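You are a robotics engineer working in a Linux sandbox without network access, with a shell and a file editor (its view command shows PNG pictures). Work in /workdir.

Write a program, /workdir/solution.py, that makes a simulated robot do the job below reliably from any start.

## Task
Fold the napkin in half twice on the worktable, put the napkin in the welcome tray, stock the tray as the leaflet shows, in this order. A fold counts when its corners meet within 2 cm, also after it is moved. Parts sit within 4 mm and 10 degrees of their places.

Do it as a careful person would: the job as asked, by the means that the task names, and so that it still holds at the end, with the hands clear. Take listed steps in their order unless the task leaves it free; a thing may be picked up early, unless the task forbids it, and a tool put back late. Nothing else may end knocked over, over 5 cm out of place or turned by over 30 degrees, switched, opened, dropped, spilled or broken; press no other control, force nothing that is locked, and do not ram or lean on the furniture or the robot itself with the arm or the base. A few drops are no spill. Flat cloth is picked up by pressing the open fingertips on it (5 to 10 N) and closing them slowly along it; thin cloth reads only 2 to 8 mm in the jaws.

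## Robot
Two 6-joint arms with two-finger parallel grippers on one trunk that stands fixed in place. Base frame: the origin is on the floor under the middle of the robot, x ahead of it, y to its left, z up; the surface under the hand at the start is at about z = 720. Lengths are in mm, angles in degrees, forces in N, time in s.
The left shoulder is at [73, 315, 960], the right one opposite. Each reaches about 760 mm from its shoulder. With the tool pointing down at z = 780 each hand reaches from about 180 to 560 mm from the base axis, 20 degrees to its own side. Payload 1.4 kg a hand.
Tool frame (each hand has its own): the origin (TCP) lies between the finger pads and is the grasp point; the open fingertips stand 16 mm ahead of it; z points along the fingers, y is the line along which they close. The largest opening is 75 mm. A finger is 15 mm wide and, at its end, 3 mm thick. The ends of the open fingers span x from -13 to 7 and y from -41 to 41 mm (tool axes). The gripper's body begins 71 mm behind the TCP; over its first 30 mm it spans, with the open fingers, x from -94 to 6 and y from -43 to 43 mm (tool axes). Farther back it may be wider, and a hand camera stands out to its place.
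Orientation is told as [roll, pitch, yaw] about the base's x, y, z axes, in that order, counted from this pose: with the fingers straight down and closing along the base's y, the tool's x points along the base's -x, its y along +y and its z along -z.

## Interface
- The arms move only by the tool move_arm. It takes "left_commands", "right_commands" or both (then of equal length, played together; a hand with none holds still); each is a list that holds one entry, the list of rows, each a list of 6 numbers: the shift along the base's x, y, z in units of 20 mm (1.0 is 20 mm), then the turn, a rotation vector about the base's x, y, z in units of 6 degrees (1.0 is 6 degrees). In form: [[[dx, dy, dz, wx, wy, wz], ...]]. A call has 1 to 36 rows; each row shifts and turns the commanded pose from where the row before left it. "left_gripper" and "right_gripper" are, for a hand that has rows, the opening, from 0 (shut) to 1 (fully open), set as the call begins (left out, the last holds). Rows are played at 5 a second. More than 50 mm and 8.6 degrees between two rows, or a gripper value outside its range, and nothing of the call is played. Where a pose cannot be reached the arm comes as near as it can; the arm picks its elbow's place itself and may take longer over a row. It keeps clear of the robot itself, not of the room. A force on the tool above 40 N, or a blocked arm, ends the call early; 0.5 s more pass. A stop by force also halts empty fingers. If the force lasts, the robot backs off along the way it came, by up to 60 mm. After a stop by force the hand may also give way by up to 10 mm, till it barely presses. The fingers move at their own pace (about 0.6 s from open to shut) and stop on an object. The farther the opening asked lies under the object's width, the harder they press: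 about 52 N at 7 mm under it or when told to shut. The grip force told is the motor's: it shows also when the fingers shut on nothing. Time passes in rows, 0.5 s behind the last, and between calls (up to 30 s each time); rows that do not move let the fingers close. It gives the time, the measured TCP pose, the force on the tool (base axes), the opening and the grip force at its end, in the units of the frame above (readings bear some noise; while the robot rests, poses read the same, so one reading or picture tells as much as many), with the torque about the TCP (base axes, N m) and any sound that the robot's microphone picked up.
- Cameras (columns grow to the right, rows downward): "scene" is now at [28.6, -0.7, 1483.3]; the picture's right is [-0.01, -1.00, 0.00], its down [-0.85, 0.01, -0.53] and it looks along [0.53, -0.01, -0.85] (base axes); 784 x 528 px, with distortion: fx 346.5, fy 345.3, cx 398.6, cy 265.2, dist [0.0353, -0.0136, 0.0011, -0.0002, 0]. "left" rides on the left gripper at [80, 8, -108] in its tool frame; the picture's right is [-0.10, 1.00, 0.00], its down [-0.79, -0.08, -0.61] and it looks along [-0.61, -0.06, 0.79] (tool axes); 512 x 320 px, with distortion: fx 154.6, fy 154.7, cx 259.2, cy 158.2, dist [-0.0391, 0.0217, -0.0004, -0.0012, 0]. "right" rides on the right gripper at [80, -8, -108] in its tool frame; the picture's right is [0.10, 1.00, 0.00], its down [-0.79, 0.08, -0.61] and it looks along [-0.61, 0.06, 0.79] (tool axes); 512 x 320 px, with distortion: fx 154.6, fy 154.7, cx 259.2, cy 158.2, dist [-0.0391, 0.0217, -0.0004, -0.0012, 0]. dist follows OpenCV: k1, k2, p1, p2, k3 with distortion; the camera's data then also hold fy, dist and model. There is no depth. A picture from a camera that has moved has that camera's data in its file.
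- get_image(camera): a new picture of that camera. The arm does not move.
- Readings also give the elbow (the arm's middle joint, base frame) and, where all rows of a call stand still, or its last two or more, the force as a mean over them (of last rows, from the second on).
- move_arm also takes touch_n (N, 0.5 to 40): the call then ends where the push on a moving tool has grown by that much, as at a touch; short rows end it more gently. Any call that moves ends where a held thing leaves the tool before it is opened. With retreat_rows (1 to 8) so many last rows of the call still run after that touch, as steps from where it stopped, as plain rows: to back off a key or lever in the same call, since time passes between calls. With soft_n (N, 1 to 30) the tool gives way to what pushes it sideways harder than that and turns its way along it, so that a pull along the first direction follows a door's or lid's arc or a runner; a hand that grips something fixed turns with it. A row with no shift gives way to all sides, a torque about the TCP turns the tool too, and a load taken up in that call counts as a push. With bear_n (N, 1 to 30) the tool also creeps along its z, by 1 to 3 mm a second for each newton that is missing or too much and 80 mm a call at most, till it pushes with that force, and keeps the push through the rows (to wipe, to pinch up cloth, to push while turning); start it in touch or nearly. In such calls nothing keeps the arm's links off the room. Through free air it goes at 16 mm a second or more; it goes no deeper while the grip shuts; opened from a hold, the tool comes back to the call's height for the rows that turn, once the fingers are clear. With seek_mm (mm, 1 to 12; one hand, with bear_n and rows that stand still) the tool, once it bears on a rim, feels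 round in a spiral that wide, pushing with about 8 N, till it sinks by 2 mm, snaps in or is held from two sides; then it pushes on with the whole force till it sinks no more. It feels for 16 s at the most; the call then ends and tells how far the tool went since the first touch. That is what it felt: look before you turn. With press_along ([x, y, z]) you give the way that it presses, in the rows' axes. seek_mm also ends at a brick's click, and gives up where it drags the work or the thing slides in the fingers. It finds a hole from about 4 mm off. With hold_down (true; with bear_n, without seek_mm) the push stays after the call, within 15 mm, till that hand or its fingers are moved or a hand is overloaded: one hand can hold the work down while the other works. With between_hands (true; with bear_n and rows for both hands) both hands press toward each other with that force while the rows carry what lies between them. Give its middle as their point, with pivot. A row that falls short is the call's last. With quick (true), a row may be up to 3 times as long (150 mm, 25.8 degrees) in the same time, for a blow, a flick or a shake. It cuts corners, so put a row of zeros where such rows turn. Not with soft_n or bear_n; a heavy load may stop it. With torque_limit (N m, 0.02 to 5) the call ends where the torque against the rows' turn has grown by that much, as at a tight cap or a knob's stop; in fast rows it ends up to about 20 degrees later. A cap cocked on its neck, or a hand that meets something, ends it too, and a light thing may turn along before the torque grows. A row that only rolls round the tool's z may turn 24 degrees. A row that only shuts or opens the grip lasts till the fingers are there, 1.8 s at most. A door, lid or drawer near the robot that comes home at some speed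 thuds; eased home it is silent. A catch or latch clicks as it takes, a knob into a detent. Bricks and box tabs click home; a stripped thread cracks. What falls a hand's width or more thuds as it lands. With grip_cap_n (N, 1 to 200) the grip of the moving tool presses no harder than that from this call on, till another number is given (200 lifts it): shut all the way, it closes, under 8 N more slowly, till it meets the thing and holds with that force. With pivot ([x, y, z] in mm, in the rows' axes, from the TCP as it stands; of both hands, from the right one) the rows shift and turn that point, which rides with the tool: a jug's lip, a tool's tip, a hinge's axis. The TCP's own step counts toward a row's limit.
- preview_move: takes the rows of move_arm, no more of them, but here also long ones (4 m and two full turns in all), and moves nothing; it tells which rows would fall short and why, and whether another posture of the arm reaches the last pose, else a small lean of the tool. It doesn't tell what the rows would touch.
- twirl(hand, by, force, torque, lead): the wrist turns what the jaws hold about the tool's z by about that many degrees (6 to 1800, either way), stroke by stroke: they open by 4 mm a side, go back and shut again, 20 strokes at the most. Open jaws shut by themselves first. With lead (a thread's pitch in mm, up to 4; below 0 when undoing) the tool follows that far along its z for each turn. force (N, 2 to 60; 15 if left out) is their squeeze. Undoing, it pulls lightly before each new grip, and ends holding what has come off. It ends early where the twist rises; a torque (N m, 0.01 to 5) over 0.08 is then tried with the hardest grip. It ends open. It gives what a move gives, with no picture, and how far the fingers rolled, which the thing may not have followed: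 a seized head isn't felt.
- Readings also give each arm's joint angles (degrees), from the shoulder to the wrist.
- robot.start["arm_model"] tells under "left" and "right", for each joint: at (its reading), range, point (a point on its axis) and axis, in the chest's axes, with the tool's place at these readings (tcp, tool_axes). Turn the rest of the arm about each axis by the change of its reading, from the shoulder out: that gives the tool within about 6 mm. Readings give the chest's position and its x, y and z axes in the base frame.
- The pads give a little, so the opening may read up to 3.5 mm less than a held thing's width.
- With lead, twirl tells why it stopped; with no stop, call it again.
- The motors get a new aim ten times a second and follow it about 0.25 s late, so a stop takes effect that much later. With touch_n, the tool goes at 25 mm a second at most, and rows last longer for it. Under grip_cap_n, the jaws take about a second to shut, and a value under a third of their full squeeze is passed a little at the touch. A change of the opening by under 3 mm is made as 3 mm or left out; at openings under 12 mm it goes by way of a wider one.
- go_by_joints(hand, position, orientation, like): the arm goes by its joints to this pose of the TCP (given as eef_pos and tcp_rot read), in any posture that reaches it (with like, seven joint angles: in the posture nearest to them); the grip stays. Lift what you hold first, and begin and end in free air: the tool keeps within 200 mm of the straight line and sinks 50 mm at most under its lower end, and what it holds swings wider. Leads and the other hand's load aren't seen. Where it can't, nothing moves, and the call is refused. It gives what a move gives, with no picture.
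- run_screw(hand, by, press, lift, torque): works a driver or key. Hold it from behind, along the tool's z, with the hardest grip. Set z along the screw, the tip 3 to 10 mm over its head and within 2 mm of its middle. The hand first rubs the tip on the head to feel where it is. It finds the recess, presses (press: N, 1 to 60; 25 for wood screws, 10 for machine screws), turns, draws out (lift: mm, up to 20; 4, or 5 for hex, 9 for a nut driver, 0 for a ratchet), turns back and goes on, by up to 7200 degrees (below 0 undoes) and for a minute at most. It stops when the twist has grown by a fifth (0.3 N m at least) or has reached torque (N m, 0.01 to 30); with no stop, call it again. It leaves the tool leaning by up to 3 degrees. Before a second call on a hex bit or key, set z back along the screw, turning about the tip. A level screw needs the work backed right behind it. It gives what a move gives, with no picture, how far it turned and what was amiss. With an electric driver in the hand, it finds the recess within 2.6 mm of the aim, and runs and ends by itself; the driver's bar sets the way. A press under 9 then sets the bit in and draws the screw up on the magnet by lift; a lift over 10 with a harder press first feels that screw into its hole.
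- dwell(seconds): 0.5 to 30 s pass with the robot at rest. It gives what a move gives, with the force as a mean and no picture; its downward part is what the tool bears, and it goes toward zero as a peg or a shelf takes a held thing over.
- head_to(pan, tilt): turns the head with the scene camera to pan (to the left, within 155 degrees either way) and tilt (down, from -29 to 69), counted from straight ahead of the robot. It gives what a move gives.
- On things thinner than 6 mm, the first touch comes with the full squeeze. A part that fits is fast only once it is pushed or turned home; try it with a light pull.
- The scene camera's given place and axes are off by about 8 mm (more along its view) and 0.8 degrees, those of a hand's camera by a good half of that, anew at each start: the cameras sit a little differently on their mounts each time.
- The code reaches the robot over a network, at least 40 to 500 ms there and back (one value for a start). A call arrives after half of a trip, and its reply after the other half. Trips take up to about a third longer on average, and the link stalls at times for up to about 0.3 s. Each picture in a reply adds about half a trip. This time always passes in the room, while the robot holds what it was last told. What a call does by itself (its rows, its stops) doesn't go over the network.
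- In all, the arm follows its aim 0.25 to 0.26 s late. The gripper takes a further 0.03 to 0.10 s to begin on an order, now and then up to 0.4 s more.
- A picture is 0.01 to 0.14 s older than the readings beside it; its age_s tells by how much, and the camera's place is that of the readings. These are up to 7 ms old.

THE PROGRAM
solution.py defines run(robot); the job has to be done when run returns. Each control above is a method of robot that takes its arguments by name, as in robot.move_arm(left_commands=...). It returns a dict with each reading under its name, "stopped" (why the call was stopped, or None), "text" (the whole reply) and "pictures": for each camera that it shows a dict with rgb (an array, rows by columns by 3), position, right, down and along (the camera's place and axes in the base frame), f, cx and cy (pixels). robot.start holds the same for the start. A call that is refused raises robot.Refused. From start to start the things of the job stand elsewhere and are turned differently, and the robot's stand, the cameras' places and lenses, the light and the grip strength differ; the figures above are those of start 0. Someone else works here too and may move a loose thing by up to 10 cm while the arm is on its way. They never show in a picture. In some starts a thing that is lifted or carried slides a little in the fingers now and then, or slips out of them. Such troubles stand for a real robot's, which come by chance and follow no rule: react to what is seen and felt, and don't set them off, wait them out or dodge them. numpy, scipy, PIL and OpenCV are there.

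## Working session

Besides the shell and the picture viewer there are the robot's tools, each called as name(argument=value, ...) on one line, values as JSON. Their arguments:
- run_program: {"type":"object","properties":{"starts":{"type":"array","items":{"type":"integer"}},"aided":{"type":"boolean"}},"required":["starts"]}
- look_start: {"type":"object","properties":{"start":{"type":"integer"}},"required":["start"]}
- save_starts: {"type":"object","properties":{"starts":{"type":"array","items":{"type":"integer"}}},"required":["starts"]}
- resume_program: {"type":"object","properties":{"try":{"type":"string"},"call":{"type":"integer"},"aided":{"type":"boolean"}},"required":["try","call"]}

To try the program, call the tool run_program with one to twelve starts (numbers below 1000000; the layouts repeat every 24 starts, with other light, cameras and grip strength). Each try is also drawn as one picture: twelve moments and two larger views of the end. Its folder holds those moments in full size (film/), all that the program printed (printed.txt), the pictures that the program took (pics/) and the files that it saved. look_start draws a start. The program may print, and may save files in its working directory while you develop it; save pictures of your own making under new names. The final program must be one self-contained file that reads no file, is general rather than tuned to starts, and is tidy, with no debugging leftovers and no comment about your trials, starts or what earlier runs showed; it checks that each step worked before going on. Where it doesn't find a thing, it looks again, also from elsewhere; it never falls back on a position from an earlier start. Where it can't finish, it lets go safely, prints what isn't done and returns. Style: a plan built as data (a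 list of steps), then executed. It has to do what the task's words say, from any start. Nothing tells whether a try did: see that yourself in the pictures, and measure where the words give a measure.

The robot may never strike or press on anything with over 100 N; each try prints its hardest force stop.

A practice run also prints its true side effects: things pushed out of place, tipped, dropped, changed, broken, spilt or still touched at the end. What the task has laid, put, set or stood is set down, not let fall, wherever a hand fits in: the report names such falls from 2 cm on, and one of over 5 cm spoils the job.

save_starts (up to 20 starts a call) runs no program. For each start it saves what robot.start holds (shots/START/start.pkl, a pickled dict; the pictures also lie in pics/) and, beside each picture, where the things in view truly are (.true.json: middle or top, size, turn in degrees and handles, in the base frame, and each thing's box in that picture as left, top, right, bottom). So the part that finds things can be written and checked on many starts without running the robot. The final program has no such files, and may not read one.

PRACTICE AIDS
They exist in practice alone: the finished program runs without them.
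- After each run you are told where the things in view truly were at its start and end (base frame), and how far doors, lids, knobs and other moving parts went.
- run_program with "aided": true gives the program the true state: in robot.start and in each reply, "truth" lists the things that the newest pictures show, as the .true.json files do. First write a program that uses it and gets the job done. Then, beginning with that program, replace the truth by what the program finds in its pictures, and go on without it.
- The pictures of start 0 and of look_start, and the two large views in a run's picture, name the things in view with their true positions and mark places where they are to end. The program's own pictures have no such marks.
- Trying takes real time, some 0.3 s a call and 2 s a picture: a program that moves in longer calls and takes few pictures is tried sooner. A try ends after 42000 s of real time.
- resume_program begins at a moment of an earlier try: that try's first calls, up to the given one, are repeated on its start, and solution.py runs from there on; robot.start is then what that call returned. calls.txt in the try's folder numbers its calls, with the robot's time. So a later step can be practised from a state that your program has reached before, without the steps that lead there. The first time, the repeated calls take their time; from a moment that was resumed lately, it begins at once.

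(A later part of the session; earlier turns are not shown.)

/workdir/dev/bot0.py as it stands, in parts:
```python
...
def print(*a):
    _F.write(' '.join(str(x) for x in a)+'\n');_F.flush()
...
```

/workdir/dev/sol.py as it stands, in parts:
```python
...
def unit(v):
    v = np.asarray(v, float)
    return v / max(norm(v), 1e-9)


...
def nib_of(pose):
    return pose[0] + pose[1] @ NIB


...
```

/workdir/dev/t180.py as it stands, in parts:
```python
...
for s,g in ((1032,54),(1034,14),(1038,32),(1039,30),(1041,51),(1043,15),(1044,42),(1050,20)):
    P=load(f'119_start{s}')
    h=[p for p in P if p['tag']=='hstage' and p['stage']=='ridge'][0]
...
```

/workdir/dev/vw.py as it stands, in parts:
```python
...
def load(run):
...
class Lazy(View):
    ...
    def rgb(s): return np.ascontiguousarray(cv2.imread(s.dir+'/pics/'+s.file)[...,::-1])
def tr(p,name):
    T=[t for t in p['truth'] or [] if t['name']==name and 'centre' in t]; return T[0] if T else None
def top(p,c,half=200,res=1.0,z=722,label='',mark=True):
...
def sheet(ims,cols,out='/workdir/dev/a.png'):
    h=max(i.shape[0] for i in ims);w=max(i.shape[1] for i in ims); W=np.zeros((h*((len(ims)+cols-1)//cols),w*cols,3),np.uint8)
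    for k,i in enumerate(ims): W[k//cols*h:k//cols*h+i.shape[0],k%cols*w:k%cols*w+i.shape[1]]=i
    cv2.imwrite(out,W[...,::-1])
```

View /workdir/dev/a.png

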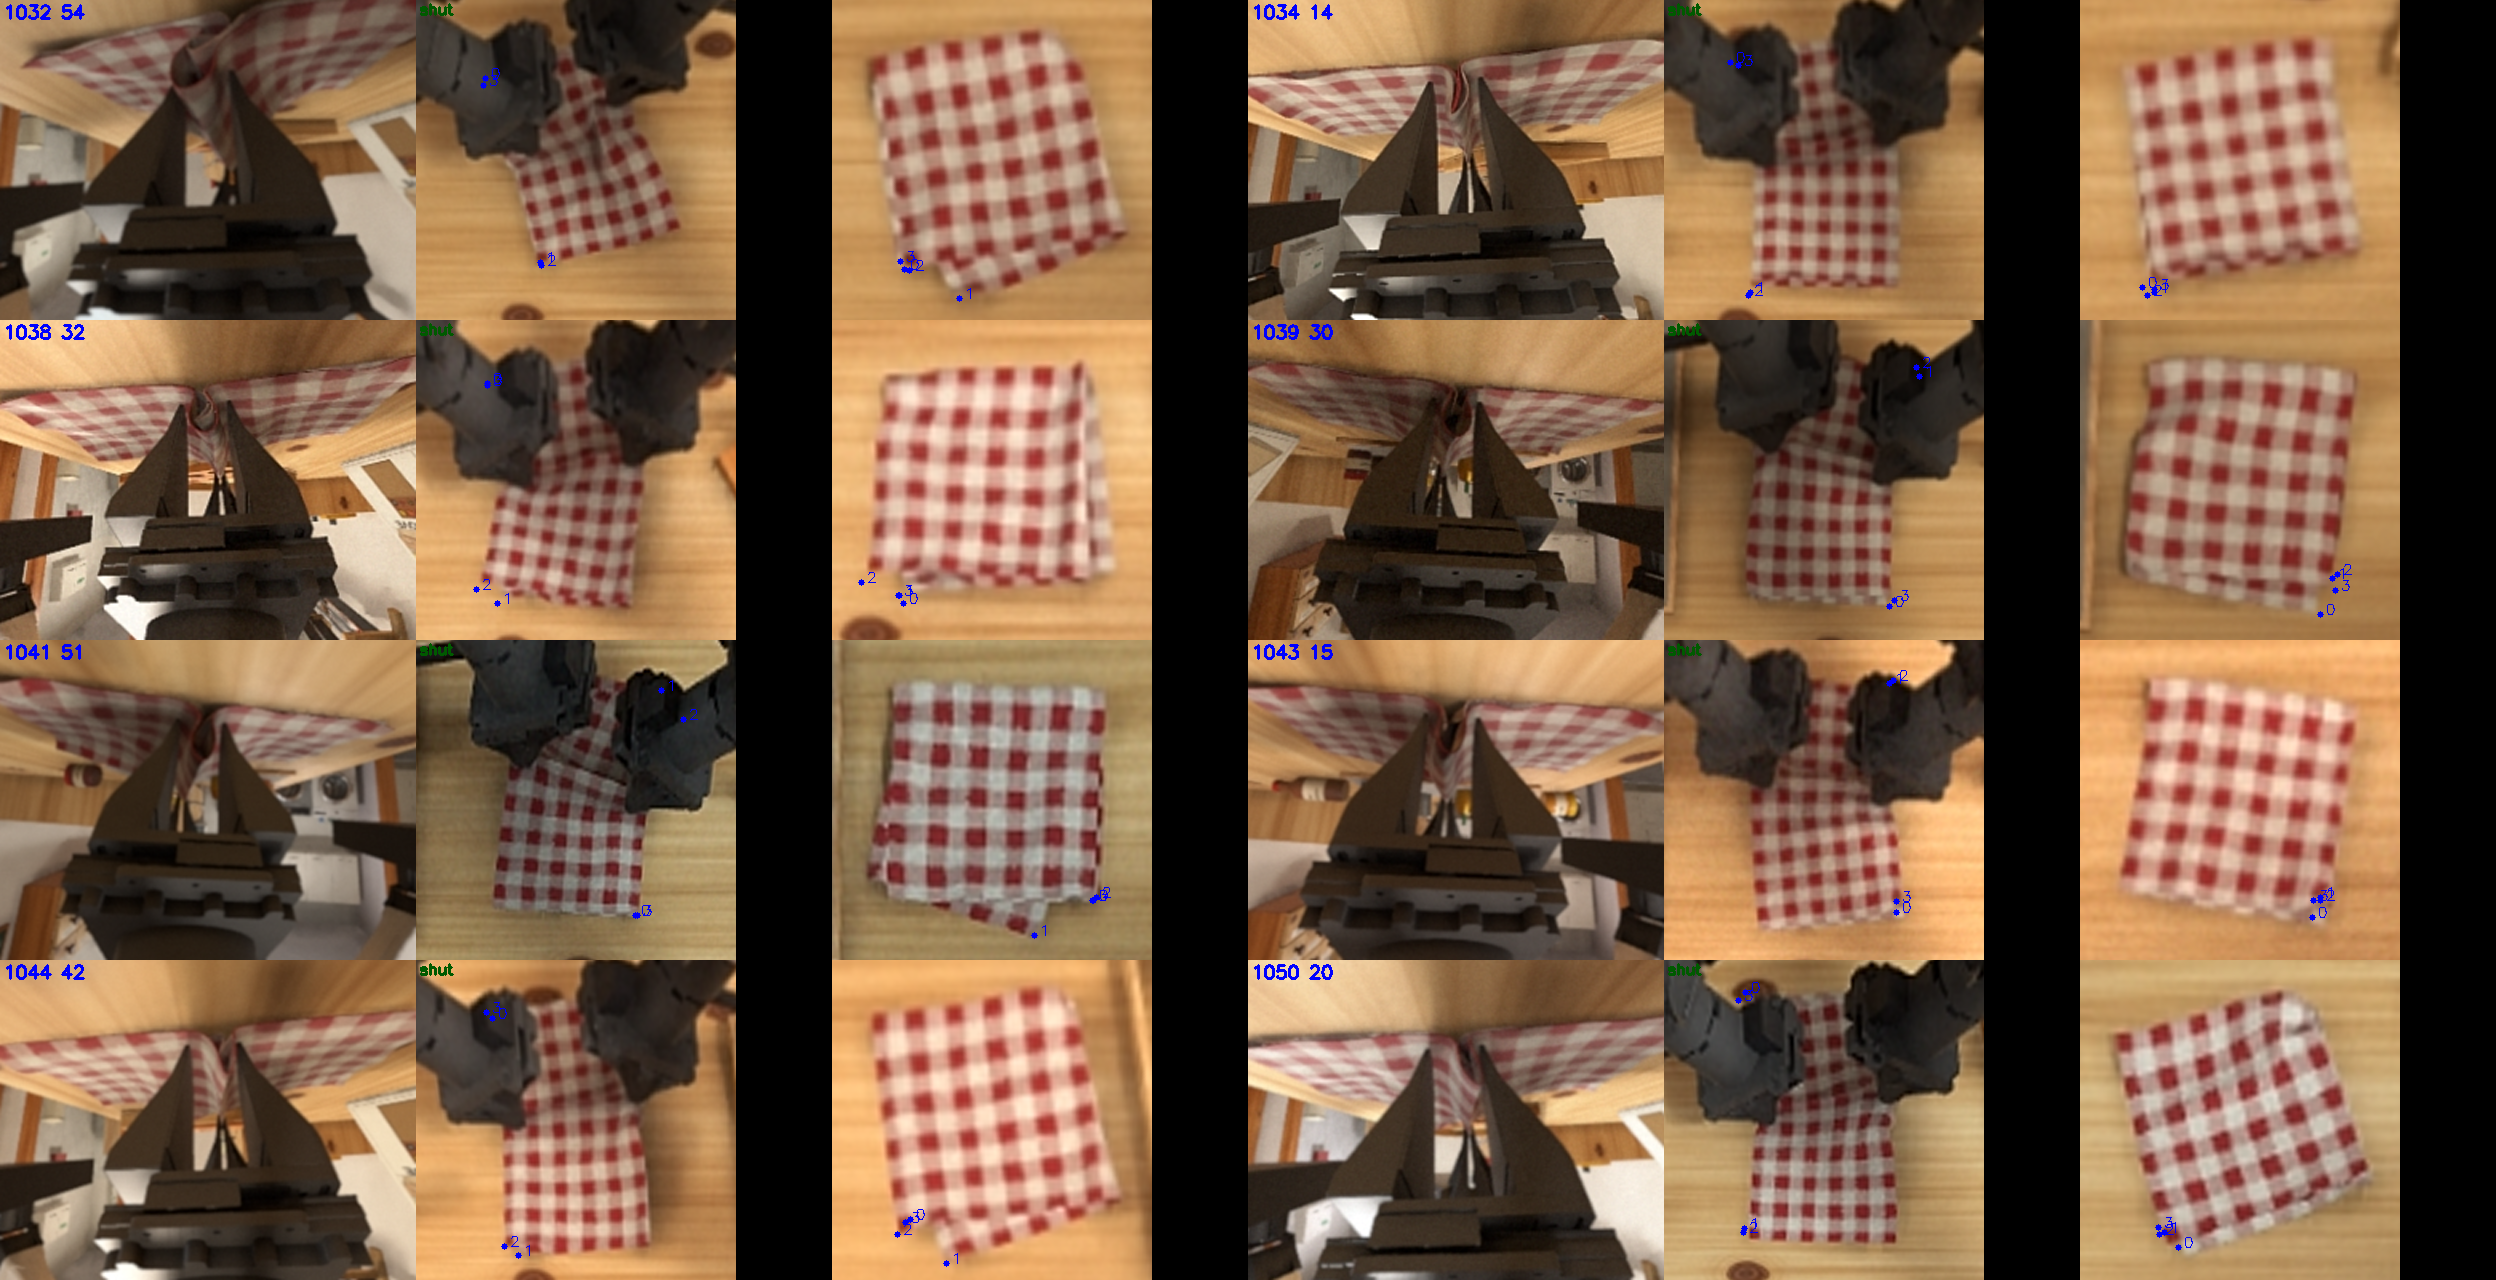

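```bash
cd /workdir/dev; cat t178.py; python t178.py 114 119 | cut -c1-200 | tail -60; cat src/g_cloth.py
```

```text
from vw import *
import os,re,hl
rows=[]
for r in sorted(os.listdir('../runs')):
    if r[:3] not in sys.argv[1:] or r[:3]=='095' and int(r[9:])//24%2: continue
    P=load(r); L=open(f'../runs/{r}/log.txt').read().split('\n'); D=[i for i,l in enumerate(L) if 'DID fold_once' in l]; k=0
    for i,p in enumerate(P):
        if p.get('what')=='fold_once':
            pre=[q for q in P[:i] if q.get('seen')][-1]
            oc=lambda q:np.array(tr(q,'napkin')['own_corners'],float); c0,c1=oc(pre),oc(p)
            near=c0[:,0]<c0[:,0].mean(); left=c0[:,1]>c0[:,1].mean()
            ops=[re.findall(r'open ([\d.]+)',[l for l in L[:D[k]] if t in l and 'open' in l][-1]) for t in(' shut',' lifted')]; k+=1
            z=(c0[:,0]+1j*c0[:,1]); z-=z.mean(); o=np.argsort(np.angle(z)); ideal=206.1*np.exp(1j*np.radians([-135,-45,45,135])); rot=(z[o]*ideal.conj()).sum(); e=np.zeros(4,complex); e[o]=z[o]*abs(rot)/rot-ideal
            txt=''
            for j,sd in enumerate((1,0)):
                a,b=[np.flatnonzero((near==n)&(left==sd))[0] for n in(1,0)]
                S=[q for q in P[:i] if q['n']>pre['n'] and q['tag']=='stripes' and q['what']=='press' and (q['pinch'].point[1]>c0[:,1].mean())==sd]
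                m=S[-1]['miss']*np.sign(heading(S[-1]['pinch'].yaw+90)[0]); d=c1[a]-c1[b]
                txt+=f" | {len(S)} {m:4.1f} {ops[0][j]:>4}>{ops[1][j]} pre{e[a].real+e[b].real:4.0f}{(e[a]-e[b]).imag:4.0f} d{d[0]:4.0f}{d[1]:4.0f}"
            print(f"{r[9:]:>4}@{p['n']:<4}{int(p['ok'])}",txt,'| r',(abs(z)-206).round().astype(int)[o])
1009@415 1  | 1  0.0  1.7>1.7 pre   0  -5 d   2  -3 | 1 -0.2  1.7>1.7 pre  -0   5 d   3  -2 | r [-5 -2  0 -3]
1009@893 1  | 1  1.1  1.9>1.9 pre   6  -2 d -16 -12 | 1 -0.3  1.7>1.7 pre  -6  -9 d -10  -9 | r [  0 -10   3  -2]
1009@11411  | 1 -0.5  3.0>1.7 pre  -0   4 d  14   6 | 4 -0.6  1.7>1.7 pre   0  -3 d   4  10 | r [ 0 -2 -2  1]
1009@14211  | 2 -0.3  2.5>2.3 pre  -4   2 d   4   5 | 1 -0.2  1.9>1.9 pre   4   6 d   6   6 | r [-5  2 -3  1]
1011@500 1  | 2 -0.0  2.3>2.1 pre   1   9 d   2   5 | 1 -0.4  1.9>1.9 pre  -1 -12 d   1   3 | r [ 2 -8 -4  1]
1011@820 1  | 2 -0.4  1.9>1.9 pre   2   7 d -10  -8 | 2  0.7  2.1>2.1 pre  -2 -11 d  -3  -8 | r [ 4 -5 -6 -2]
1011@992 0  | 1  1.0  1.9>1.9 pre   6  -6 d  -8 -13 | 2  1.1  1.9>1.9 pre  -6  -6 d -26  -9 | r [ -4 -13  -1 -10]
1011@11651  | 1  0.9  1.9>1.9 pre   8 -12 d   4  -4 | 1 -0.0  2.1>2.1 pre  -8  -5 d -22  -1 | r [ -7 -17   1 -13]
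1012@150 1  | 5  2.0  2.4>2.2 pre   4  -3 d -10 -10 | 1  0.1  1.8>1.8 pre  -4  -5 d  -1 -10 | r [ 5 -1  4  0]
1012@591 1  | 1 -0.6  1.9>1.9 pre  -1   5 d  -8  -1 | 1  1.2  1.8>1.8 pre   1  -3 d  -2   0 | r [ 1 -1  0  4]
1013@186 1  | 1  0.1  1.8>1.8 pre   1   1 d  -2  -3 | 1  0.5  2.0>1.9 pre  -1  -3 d   0  -5 | r [3 1 0 1]
1014@153 1  | 1  1.2  2.0>2.0 pre   6  -9 d  -4  -6 | 2 -0.1  2.0>2.0 pre  -6  -2 d  -3   0 | r [ 2 -3  5 -6]
1014@502 0  | 1 -0.5  5.5>2.0 pre  -7   5 d  -8  -1 | 3  0.4  2.0>2.0 pre   7   9 d   0   4 | r [-7  4 -5  3]
1014@700 0  | 2  1.0  2.0>2.0 pre  -6   5 d  19   0 | 1 -0.4  2.0>2.0 pre   6   7 d  27   3 | r [-4  5 -5  4]
1014@865 1  | 4 -1.0  1.6>1.6 pre  -8  11 d -10   5 | 2 -1.0  2.0>2.0 pre   8   4 d -10   6 | r [ -6   3 -10   3]
1016@148 1  | 2  1.0  2.3>2.3 pre   3  -1 d  -3  -3 | 1  0.3  2.8>2.3 pre  -3  -5 d  -3  -4 | r [ 4 -2  3 -1]
1016@401 1  | 1  0.1  3.7>1.8 pre  -4   5 d  -1   3 | 3 -0.9  1.8>1.8 pre   4   3 d   1   4 | r [-1  4 -7 -1]
1016@687 1  | 1  0.4  1.8>1.8 pre  -3  11 d   2   0 | 3 -1.1  4.4>1.6 pre   3  -5 d   1   3 | r [-1 -2 -7  3]
1016@11891  | 1  1.1  2.3>2.3 pre  -5   8 d  -1   6 | 1  0.8  1.8>1.8 pre   5   3 d   4   2 | r [-6 -1 -6  4]
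1016@13611  | 1  0.9  1.8>1.8 pre   5  -6 d   3  -6 | 1  0.9  1.8>1.8 pre  -5  -3 d   1  -2 | r [ 0 -5  0 -8]
1018@233 1  | 3 -1.0  2.3>2.1 pre   1   3 d   1  -1 | 1  0.4  1.8>1.8 pre  -1  -6 d  -6   4 | r [ 3 -2  1  3]
1021@125 1  | 1  0.1  2.0>2.0 pre  -2  -2 d -14  -8 | 1 -0.0  1.7>1.7 pre   2   7 d   1  -2 | r [-5  1 -2 -2]
1023@214 1  | 1  0.5  2.0>2.0 pre  -0   1 d  -3  -2 | 1  1.0  1.7>1.7 pre   0  -1 d  -1   4 | r [2 1 2 3]
1023@814 1  | 3  1.5  1.7>1.7 pre   8  -1 d  -3   0 | 1 -0.9  1.7>1.7 pre  -8 -15 d -20   1 | r [  1 -15   0  -6]
1025@248 1  | 1  0.2  1.9>1.9 pre  -4   8 d  -5   4 | 1 -0.3  1.9>1.9 pre   4  -0 d  -7   7 | r [ 0  3 -4  5]
1025@14851  | 3 -1.0  1.9>1.9 pre -12   7 d -14  12 | 1  0.7  2.2>1.9 pre  12  17 d   0  28 | r [-16   4 -17  -3]
1027@145 1  | 1 -0.1  1.9>1.9 pre  -1   3 d  -3   4 | 3 -1.6  1.9>1.9 pre   1  -0 d -11   6 | r [1 2 0 4]
1027@841 1  | 1 -0.1  1.9>1.9 pre   3  -1 d  -4  -7 | 4  1.7  1.9>1.9 pre  -3  -6 d   3  -4 | r [ 4 -2  0 -3]
1029@10811  | 1 -0.4  1.8>1.8 pre  -4   8 d   0  -1 | 2  0.0  1.8>1.8 pre   4  -0 d  15  -3 | r [-3 -1 -6  2]
1029@12641  | 4 -0.7  2.2>2.2 pre  -3   3 d  -2   3 | 1  1.1  2.9>2.3 pre   3   3 d   0   2 | r [-2  3 -2  2]
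1029@13991  | 1 -1.0  2.3>2.2 pre  -6  -3 d  -1  -3 | 1  0.2  1.8>1.8 pre   6  15 d   5  11 | r [-15   0  -4  -2]
1029@16581  | 2 -0.8  2.1>2.0 pre  -5   1 d   3   8 | 3  0.4  1.8>1.8 pre   5   8 d   1  15 | r [-7  2 -5 -1]
1032@270 1  | 1  0.9  1.9>1.9 pre  -3   8 d   0   5 | 1  1.3  1.9>1.9 pre   3  -3 d   1  -3 | r [ 2  1 -4  4]
1034@146 1  | 3  0.3  3.5>1.7 pre  -2   2 d -12  -1 | 1  1.4  2.0>2.0 pre   2   1 d   2   1 | r [ 2  3 -1  2]
1036@217 1  | 1  1.2  1.9>1.9 pre   3   1 d  -6  -2 | 2 -1.8  1.9>1.9 pre  -3  -8 d  -6  -3 | r [ 6 -1  0 -1]
1038@166 1  | 2 -0.1  4.3>1.9 pre   7  -7 d  -2  -6 | 1 -0.1  1.7>1.7 pre  -7  -8 d -11   1 | r [  0 -11   2  -7]
1039@147 1  | 1  0.7  2.9>1.8 pre  -2   2 d  -6  -1 | 1 -0.4  2.2>2.1 pre   2   2 d  -2   5 | r [-2  1  0  3]
1041@172 1  | 3  0.7  1.9>1.9 pre  -3   4 d  -6   4 | 1  1.1  1.9>1.9 pre   3   2 d -12   5 | r [-1  2  0  5]
1043@273 1  | 1 -0.2  1.8>1.8 pre   2  -1 d   0  -7 | 2  1.1  1.7>1.7 pre  -2  -4 d  -5   1 | r [ 4  0  1 -1]
1044@173 1  | 1  0.6  1.9>1.8 pre  -1  -0 d   0   2 | 3 -0.8  1.6>1.6 pre   1   3 d -20  11 | r [1 4 2 3]
1044@323 1  | 3  1.0  1.8>1.8 pre  -0   6 d  -6   5 | 1  0.1  1.8>1.8 pre   0  -6 d  -7   0 | r [ 2 -2 -1  4]
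1048@114 1  | 1  0.0  2.0>2.0 pre   3  -3 d  -1  -2 | 1  0.1  1.7>1.7 pre  -3  -3 d -67 -45 | r [-1 -4  3 -1]
1050@115 1  | 1 -0.0  2.0>1.7 pre   2   1 d  -5  -3 | 1  1.5  2.0>1.7 pre  -2  -5 d  -1  -5 | r [ 4 -1  4  3]
1052@247 0  | 1 -0.1  1.7>1.7 pre   5  -7 d -36 -14 | 2 -1.9  2.3>2.3 pre  -5  -4 d   1 -12 | r [ 2 -5  4 -5]
# ---------------------------------------------------------------- seeing the napkin

NAPKIN = 291.5
CHECK = 27.3


@dataclass
class Bend:
    """A convex bend of an outline: its point, the ways along the outline from it, and its angle."""
    point: np.ndarray
    ahead: np.ndarray
    behind: np.ndarray
    angle: float
    index: int

    @property
    def inward(self):
        return heading(bearing(self.ahead) + self.angle / 2)

    @property
    def hold(self):
        """Where to pinch it, and the hand's yaw."""
        inset = np.clip(19 / np.tan(np.radians(self.angle / 2)), 15, 38)
        return self.point + inset * self.inward, bearing(self.inward)


@dataclass
class Cloth:
    """The napkin's outline on the table, counter-clockwise, a point every two millimetres.

    `weave` holds, for each point, four times the direction of the checks beside it as a complex number.
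    `redness` is the pattern at the `points` inside the outline.
    """
    outline: np.ndarray
    weave: np.ndarray
    points: np.ndarray
    redness: np.ndarray

    def phase(self, point, across):
        """How far a point lies beyond the middle of the nearest red stripe, counted along `across`."""
        d = self.points - point
        weights = np.exp(-(d @ across / 20) ** 2 / 2 - (d @ np.cross(Z, across) / 25) ** 2 / 2)
        return -np.angle((weights * self.redness) @ np.exp(2j * np.pi * (d @ across) / CHECK)) * CHECK / (2 * np.pi)

    def on_border(self, points, across):
        """The points moved along `across` onto the nearest border between a red and a white stripe."""
        phases = np.array([self.phase(point, across) for point in points])
        border = np.sign(np.sin(2 * np.pi * phases / CHECK).sum()) * CHECK / 4
        return [point + wrap(border - phase, CHECK) * across for point, phase in zip(points, phases)]

    @property
    def area(self):
        return cv2.contourArea(self.outline[:, :2].astype(np.float32))

    @property
    def middle(self):
        m = cv2.moments(self.outline[:, :2].astype(np.float32))
        return np.array([m['m10'] / m['m00'], m['m01'] / m['m00'], TABLE_Z])

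    def corners(self):
        """The corners of the four straight sides that fit the outline best: near right, far right, far left, near left."""
        box = cv2.boxPoints(cv2.minAreaRect(self.outline[:, :2].astype(np.float32))).astype(float)
        box = np.c_[box, np.full(4, TABLE_Z)]
        box = box[np.argsort([bearing(p - box.mean(0)) for p in box])]
        sides, tangents = [], np.roll(self.outline, -2, axis=0) - np.roll(self.outline, 2, axis=0)
        for a, b in zip(box, np.roll(box, -1, axis=0)):
            u = unit(b - a)
            n = np.cross(Z, u)
            s, d = (self.outline - a) @ u, (self.outline - a) @ n
            near = (np.abs(s / norm(b - a) - 0.5) < 0.42) & (d < 0.4 * np.abs((box - a) @ n).max()) & (tangents @ u > 6.5)
            slope, offset = np.polyfit(s[near], d[near], 1) if near.sum() > 5 else (0, 0)
            sides.append((a + offset * n, u + slope * n))
        return np.array([p + u * np.linalg.lstsq(np.c_[u, -v], q - p, rcond=None)[0][0]
                         for (p, u), (q, v) in zip(sides[-1:] + sides[:-1], sides)])

    def sides(self):
        """The lengths of the right, far, left and near side."""
        corners = self.corners()
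        return np.linalg.norm(np.roll(corners, -1, axis=0) - corners, axis=1)

    def bends(self):
        n = 14
        ahead, behind = (np.roll(self.outline, k, axis=0) - self.outline for k in (-n, n))
        angles = np.degrees(np.arctan2(np.cross(ahead, behind)[:, 2], (ahead * behind).sum(1))) % 360
        bends = []
        for i in np.flatnonzero((angles == ndimage.minimum_filter1d(angles, 2 * n + 1, mode='wrap')) & (angles < 165)):
            sides = [self.outline.take(i + way * np.arange(4, 24), axis=0, mode='wrap') for way in (1, -1)]
            u, v = (unit(side[10:].mean(0) - side[:10].mean(0)) for side in sides)
            along = np.linalg.lstsq(np.c_[u, -v], sides[1].mean(0) - sides[0].mean(0), rcond=None)[0][0]
            tip = sides[0].mean(0) + along * u - self.outline[i]
            bends.append(Bend(self.outline[i] + unit(tip) * min(norm(tip), 6), u, v, (bearing(v) - bearing(u)) % 360, i))
        return [bend for bend in bends if bend.angle < 165]

    def alignment(self, indices, way):
        """How well the checks beside these points of the outline follow a direction, from -1 to 1."""
        return (self.weave.take(indices, mode='wrap') * np.exp(-4j * np.radians(bearing(way)))).real.mean()

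    def squareness(self, bend):
        """How much a bend looks like one of the napkin's own corners, from 0 to 1."""
        steps = np.arange(4, 24)
        aligned = min(self.alignment(bend.index + steps, bend.ahead), self.alignment(bend.index - steps, bend.behind))
        return np.clip(aligned / 0.6, 0, 1) * np.clip((35 - abs(bend.angle - 88)) / 20, 0, 1)

    def hems(self):
        """Stretches of the outline between two bends as (merit, start, end). Long, straight ones along the checks are best."""
        found = []
        for a, b in itertools.permutations(self.bends(), 2):
            chord = b.point - a.point
            part = np.arange(a.index, a.index + (b.index - a.index) % len(self.outline)) % len(self.outline)
            if 110 < norm(chord) < 1.25 * NAPKIN and 2 * len(part) < 1.5 * norm(chord):
                off = np.abs((self.outline[part] - a.point) @ np.cross(Z, unit(chord)))
                merit = norm(chord) * (0.3 + 0.7 * self.alignment(part, chord)) - 2.5 * off.mean()
                merit += sum(50 * self.squareness(bend) - 0.4 * max(bend.angle - 100, 0) for bend in (a, b))
                found.append((merit - 3 * max(norm(chord) - NAPKIN - 14, 0), a, b))
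        return sorted(found, key=lambda hem: -hem[0])

    def far_sides(self):
        """For a heap: pairs of bends, far enough apart for two hands, as (merit, right, left). The farthest are best."""
        return [(2 * (a.point[0] + b.point[0]), a, b) for a, b in itertools.permutations(self.bends(), 2)
                if b.point[1] - a.point[1] > 105]


def stripe_phase(view, hidden_by, point, across):
    """How far a point of flat cloth lies beyond the middle of the nearest red stripe in a hand's picture."""
    s, d = np.meshgrid(np.arange(-1.5 * CHECK, 1.5 * CHECK + 0.1, 0.5), np.arange(-14, 15.0))
    uv = view.project(point + s[..., None] * across + d[..., None] * np.cross(Z, across))
    L, shown = logs(sample(view.rgb, uv)), sample(hidden_by.astype(np.float32), uv) < 0.01
    waves = np.stack([np.ones_like(s), np.cos(2 * np.pi * s / CHECK), np.sin(2 * np.pi * s / CHECK)], -1)
    _, cos, sin = np.linalg.lstsq(waves[shown], (L[..., 0] - L[..., 1])[shown], rcond=None)[0]
    HOOK('stripes', math.hypot(cos, sin), sample(view.rgb, uv) * shown[..., None], view)
    if math.hypot(cos, sin) < 0.03:
        raise Trouble('the napkin is not where it was seen')
    return -math.atan2(sin, cos) * CHECK / (2 * np.pi)


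def find_cloth(view, table, ignored, height):
    """The largest patch of red and white checks on the table, outside the `ignored` cells; None if there is none."""
    points = table.points + (height - TABLE_Z) * Z
    uv = view.project(points)
    L = logs(sample(view.rgb.astype(np.float32), uv))
    red, yellow = blur(L[..., 0] - L[..., 1], 0.5), blur(L[..., 1] - L[..., 2], 0.6)
    wood = table.known & view.shows(uv)
    paler = np.median(yellow[wood]) - yellow
    pale = (paler > 0.165) & (L.max(-1) > 3.7) & view.shows(uv) & ~ignored
    checks = shrink(pale & (red > np.median(red[wood]) + 0.3), 1)
    count, labels, stats, _ = cv2.connectedComponentsWithStats(shrink(grow(pale & grow(checks, 15), 1), 2).astype(np.uint8))
    if count < 2 or stats[1:, 4].max() * CELL ** 2 < 6000:
        return None
    core = ndimage.binary_fill_holes(grow(labels == 1 + stats[1:, 4].argmax(), 2) & pale)
    around = grow(core, 12) & ~grow(core, 6) & ~pale & ~ignored
    white = shrink(core, 1) & (red < local_mean(red, shrink(core, 1), 6))
    level = local_mean(yellow, around, 8)
    share = (level - yellow) / np.maximum(level - local_mean(yellow, white, 6), 0.1)
    mask = ndimage.binary_fill_holes(shrink(core, 2) | grow(core, 5) & (share > 0.5) & ~ignored)
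    mask = grow(shrink(mask, 1), 1)
    fine = cv2.resize(blur(mask, 0.8), None, fx=2, fy=2) > 0.5
    contour = max(cv2.findContours(fine.astype(np.uint8), cv2.RETR_EXTERNAL, cv2.CHAIN_APPROX_NONE)[0], key=len)[:, 0]
    line = table.low + (contour[:, ::-1] - 0.5) * CELL / 2
    line = ndimage.gaussian_filter1d(line, 1.5, axis=0, mode='wrap')
    if cv2.contourArea(line.astype(np.float32), True) < 0:
        line = line[::-1]
    marks = np.r_[0, np.cumsum(np.linalg.norm(np.diff(line, axis=0), axis=1))]
    line = resampled(line, marks, np.arange(0, marks[-1], 2))
    cells = tuple(np.clip((line - table.low) / CELL, 0, np.array(mask.shape) - 1).astype(int).T)
    inner = shrink(mask, 1)
    pattern = (red - local_mean(red, inner, 5)) * inner
    ways, power = np.arange(0, 180, 15), []
    for way in ways:
        phase = points @ heading(way) * 2 * np.pi / CHECK
        power.append(blur(blur(pattern * np.cos(phase), 6) ** 2 + blur(pattern * np.sin(phase), 6) ** 2, 4)[cells])
    weave = np.exp(4j * np.radians(ways)) @ power / (np.sum(power, axis=0) + 1e-9)
    weave /= np.abs(weave) + 0.15
    return Cloth(np.c_[line, np.full(len(line), TABLE_Z)], weave, table.points[inner], pattern[inner])
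```

```bash
cd /workdir/dev; cat > t181.py <<'E'
from vw import *
ims=[]
for s in (1032,1034,1038,1039,1041,1043,1044,1050):
    P=load(f'119_start{s}'); L=open(f'../runs/119_start{s}/log.txt').read().split('\n')
    for i,p in enumerate(P):
        if p['tag']=='stage' and p['stage']=='lifted':
            pre=[q for q in P[:i] if q.get('seen')][-1]; post=[q for q in P[i:] if q.get('seen')]
            T=[l for l in L if 'TRIAL' in l and int(l[1:].split()[0])>=p['n']]
            kind=T[0].split('TRIAL ')[1][0] if T else '?'
            oc=lambda q:np.array(tr(q,'napkin')['own_corners'],float)
            pin=p['pinches'][0]; inward=unit(pre['cloth'].middle-pin.point); side=np.cross(Z,inward)
            c0,c1=oc(pre),oc(p); o=np.argsort(c0[:,2]); 
            print(s,kind,'op',p['openings'],'yaw',round(pin.yaw),pin.lean,'idx',o,'z',(c0[o,2]-720).round(),'along',((c1-c0)@inward)[o].round(),'side',((c1-c0)@side)[o].round(),'nib',round((nib_of(p['poses'][0])-pin.point)@inward),round(nib_of(p['poses'][0])[2]-720))
            if kind in 'AB':
                h=P[i+1]; im=cv2.resize(h['view'].rgb[20:220,130:390],None,fx=1.3,fy=1.3,interpolation=cv2.INTER_CUBIC); cv2.putText(im,f'{s} {kind}',(3,18),0,.6,(0,0,255),2)
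                ims+=[top(pre,pre['cloth'].middle,130,1.),im]
sheet(ims,6)
E
python t181.py
```

```text
1032 D op [1.8] yaw 99 20 idx [0 3 2 1] z [ 1.  1.  9. 14.] along [-15. -15. -22. -18.] side [ 2.  1. -2.  4.] nib -5 19
1032 C op [2.2] yaw 18 15 idx [0 3 2 1] z [ 1.  1.  9. 14.] along [ -5.  -5. -11. -12.] side [10. 10. 14. 11.] nib 0 11
1032 B op [1.8] yaw 86 35 idx [0 3 2 1] z [ 1.  1. 10. 14.] along [-30. -30. -31. -26.] side [-6. -5. -8. -9.] nib -5 20
1034 C op [2.3] yaw 10 10 idx [0 3 2 1] z [1. 5. 7. 9.] along [-10. -10. -18. -18.] side [ 4.  4. 10.  9.] nib 1 10
1034 A op [2.6] yaw 88 30 idx [0 2 3 1] z [1. 6. 7. 9.] along [-20. -21. -21. -33.] side [ 0. -1.  0.  1.] nib -5 13
1034 B op [11.3] yaw 85 35 idx [0 2 3 1] z [1. 7. 7. 8.] along [-19. -18. -18. -26.] side [-3. -3. -3. -4.] nib -3 16
1038 D op [0.0] yaw 93 15 idx [3 0 2 1] z [ 1.  2.  4. 11.] along [-4. -4. -4. -4.] side [1. 1. 1. 0.] nib -3 16
1038 A op [10.3] yaw 94 15 idx [3 0 2 1] z [ 1.  2.  4. 11.] along [ -5.  -6. -16.  -7.] side [5. 6. 2. 6.] nib -3 10
1038 B op [2.4] yaw 85 35 idx [3 0 2 1] z [ 1.  4.  6. 12.] along [-28. -30. -35. -29.] side [-12. -14. -11. -14.] nib -1 15
1038 C op [1.9] yaw 3 25 idx [0 3 2 1] z [ 2.  2.  6. 12.] along [ -5.  -5. -15.  -6.] side [ 4.  4. 18.  5.] nib -3 10
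1039 D op [0.0] yaw 86 30 idx [0 1 2 3] z [1. 1. 1. 2.] along [-10. -11. -11. -10.] side [-0. -0. -0.  1.] nib -6 18
1039 C op [2.1] yaw -9 30 idx [0 1 2 3] z [1. 1. 1. 2.] along [-27. -25. -25. -30.] side [-2.  3.  2. -3.] nib -7 22
1039 B op [1.7] yaw 89 40 idx [0 1 2 3] z [1. 1. 1. 3.] along [-16. -16. -17. -25.] side [-0. -0. -1.  2.] nib -3 21
1041 D op [0.0] yaw 88 30 idx [0 2 1 3] z [1. 1. 4. 7.] along [ -1.  -1.  -2. -11.] side [-1. -0. -0.  2.] nib -8 25
1041 C op [1.9] yaw -11 30 idx [2 0 1 3] z [1. 2. 4. 8.] along [-23. -23. -19. -23.] side [7. 5. 6. 6.] nib -5 19
1041 B op [1.9] yaw 82 35 idx [2 0 1 3] z [1. 2. 4. 6.] along [-17. -16. -21. -31.] side [ -9. -11. -12. -11.] nib -4 20
1043 C op [2.2] yaw -9 15 idx [0 2 1 3] z [ 1.  1.  2. 14.] along [-29. -16. -17. -30.] side [-15.  -1.  -3. -15.] nib -4 15
1043 A op [2.2] yaw 87 25 idx [2 0 1 3] z [ 1.  2.  2. 15.] along [ -9. -14. -10. -27.] side [-11. -14. -12. -11.] nib -10 11
1043 B op [10.5] yaw 76 40 idx [2 1 0 3] z [ 1.  2.  3. 15.] along [-20. -21. -20. -23.] side [-3. -5. -4. -3.] nib -4 21
1044 A op [1.8] yaw 89 40 idx [3 2 0 1] z [1. 1. 3. 4.] along [ -7. -16.  -9.  -8.] side [-1. -5. -2. -3.] nib 4 15
1044 C op [2.0] yaw 11 15 idx [3 2 0 1] z [1. 1. 2. 4.] along [-12. -15. -11.  -7.] side [-14. -11. -13. -13.] nib -2 7
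1044 D op [1.8] yaw 76 35 idx [3 2 0 1] z [1. 1. 2. 4.] along [-22. -27. -22. -21.] side [-6. -6. -5. -7.] nib -2 20
1044 B op [1.8] yaw 74 40 idx [3 2 0 1] z [1. 1. 2. 4.] along [-20. -21. -19. -18.] side [-5. -5. -5. -7.] nib -4 19
1050 B op [2.0] yaw 105 10 idx [0 3 1 2] z [1. 1. 4. 6.] along [-16. -15. -16. -19.] side [-2. -2. -2. -3.] nib -5 18
1050 A op [1.7] yaw 93 35 idx [0 3 1 2] z [1. 1. 5. 8.] along [-11. -12. -11. -16.] side [-3. -3. -3. -4.] nib 0 6
1050 C op [2.7] yaw 16 20 idx [0 3 1 2] z [1. 1. 5. 8.] along [-17. -15. -16. -14.] side [19. 19. 20. 22.] nib -3 7
```

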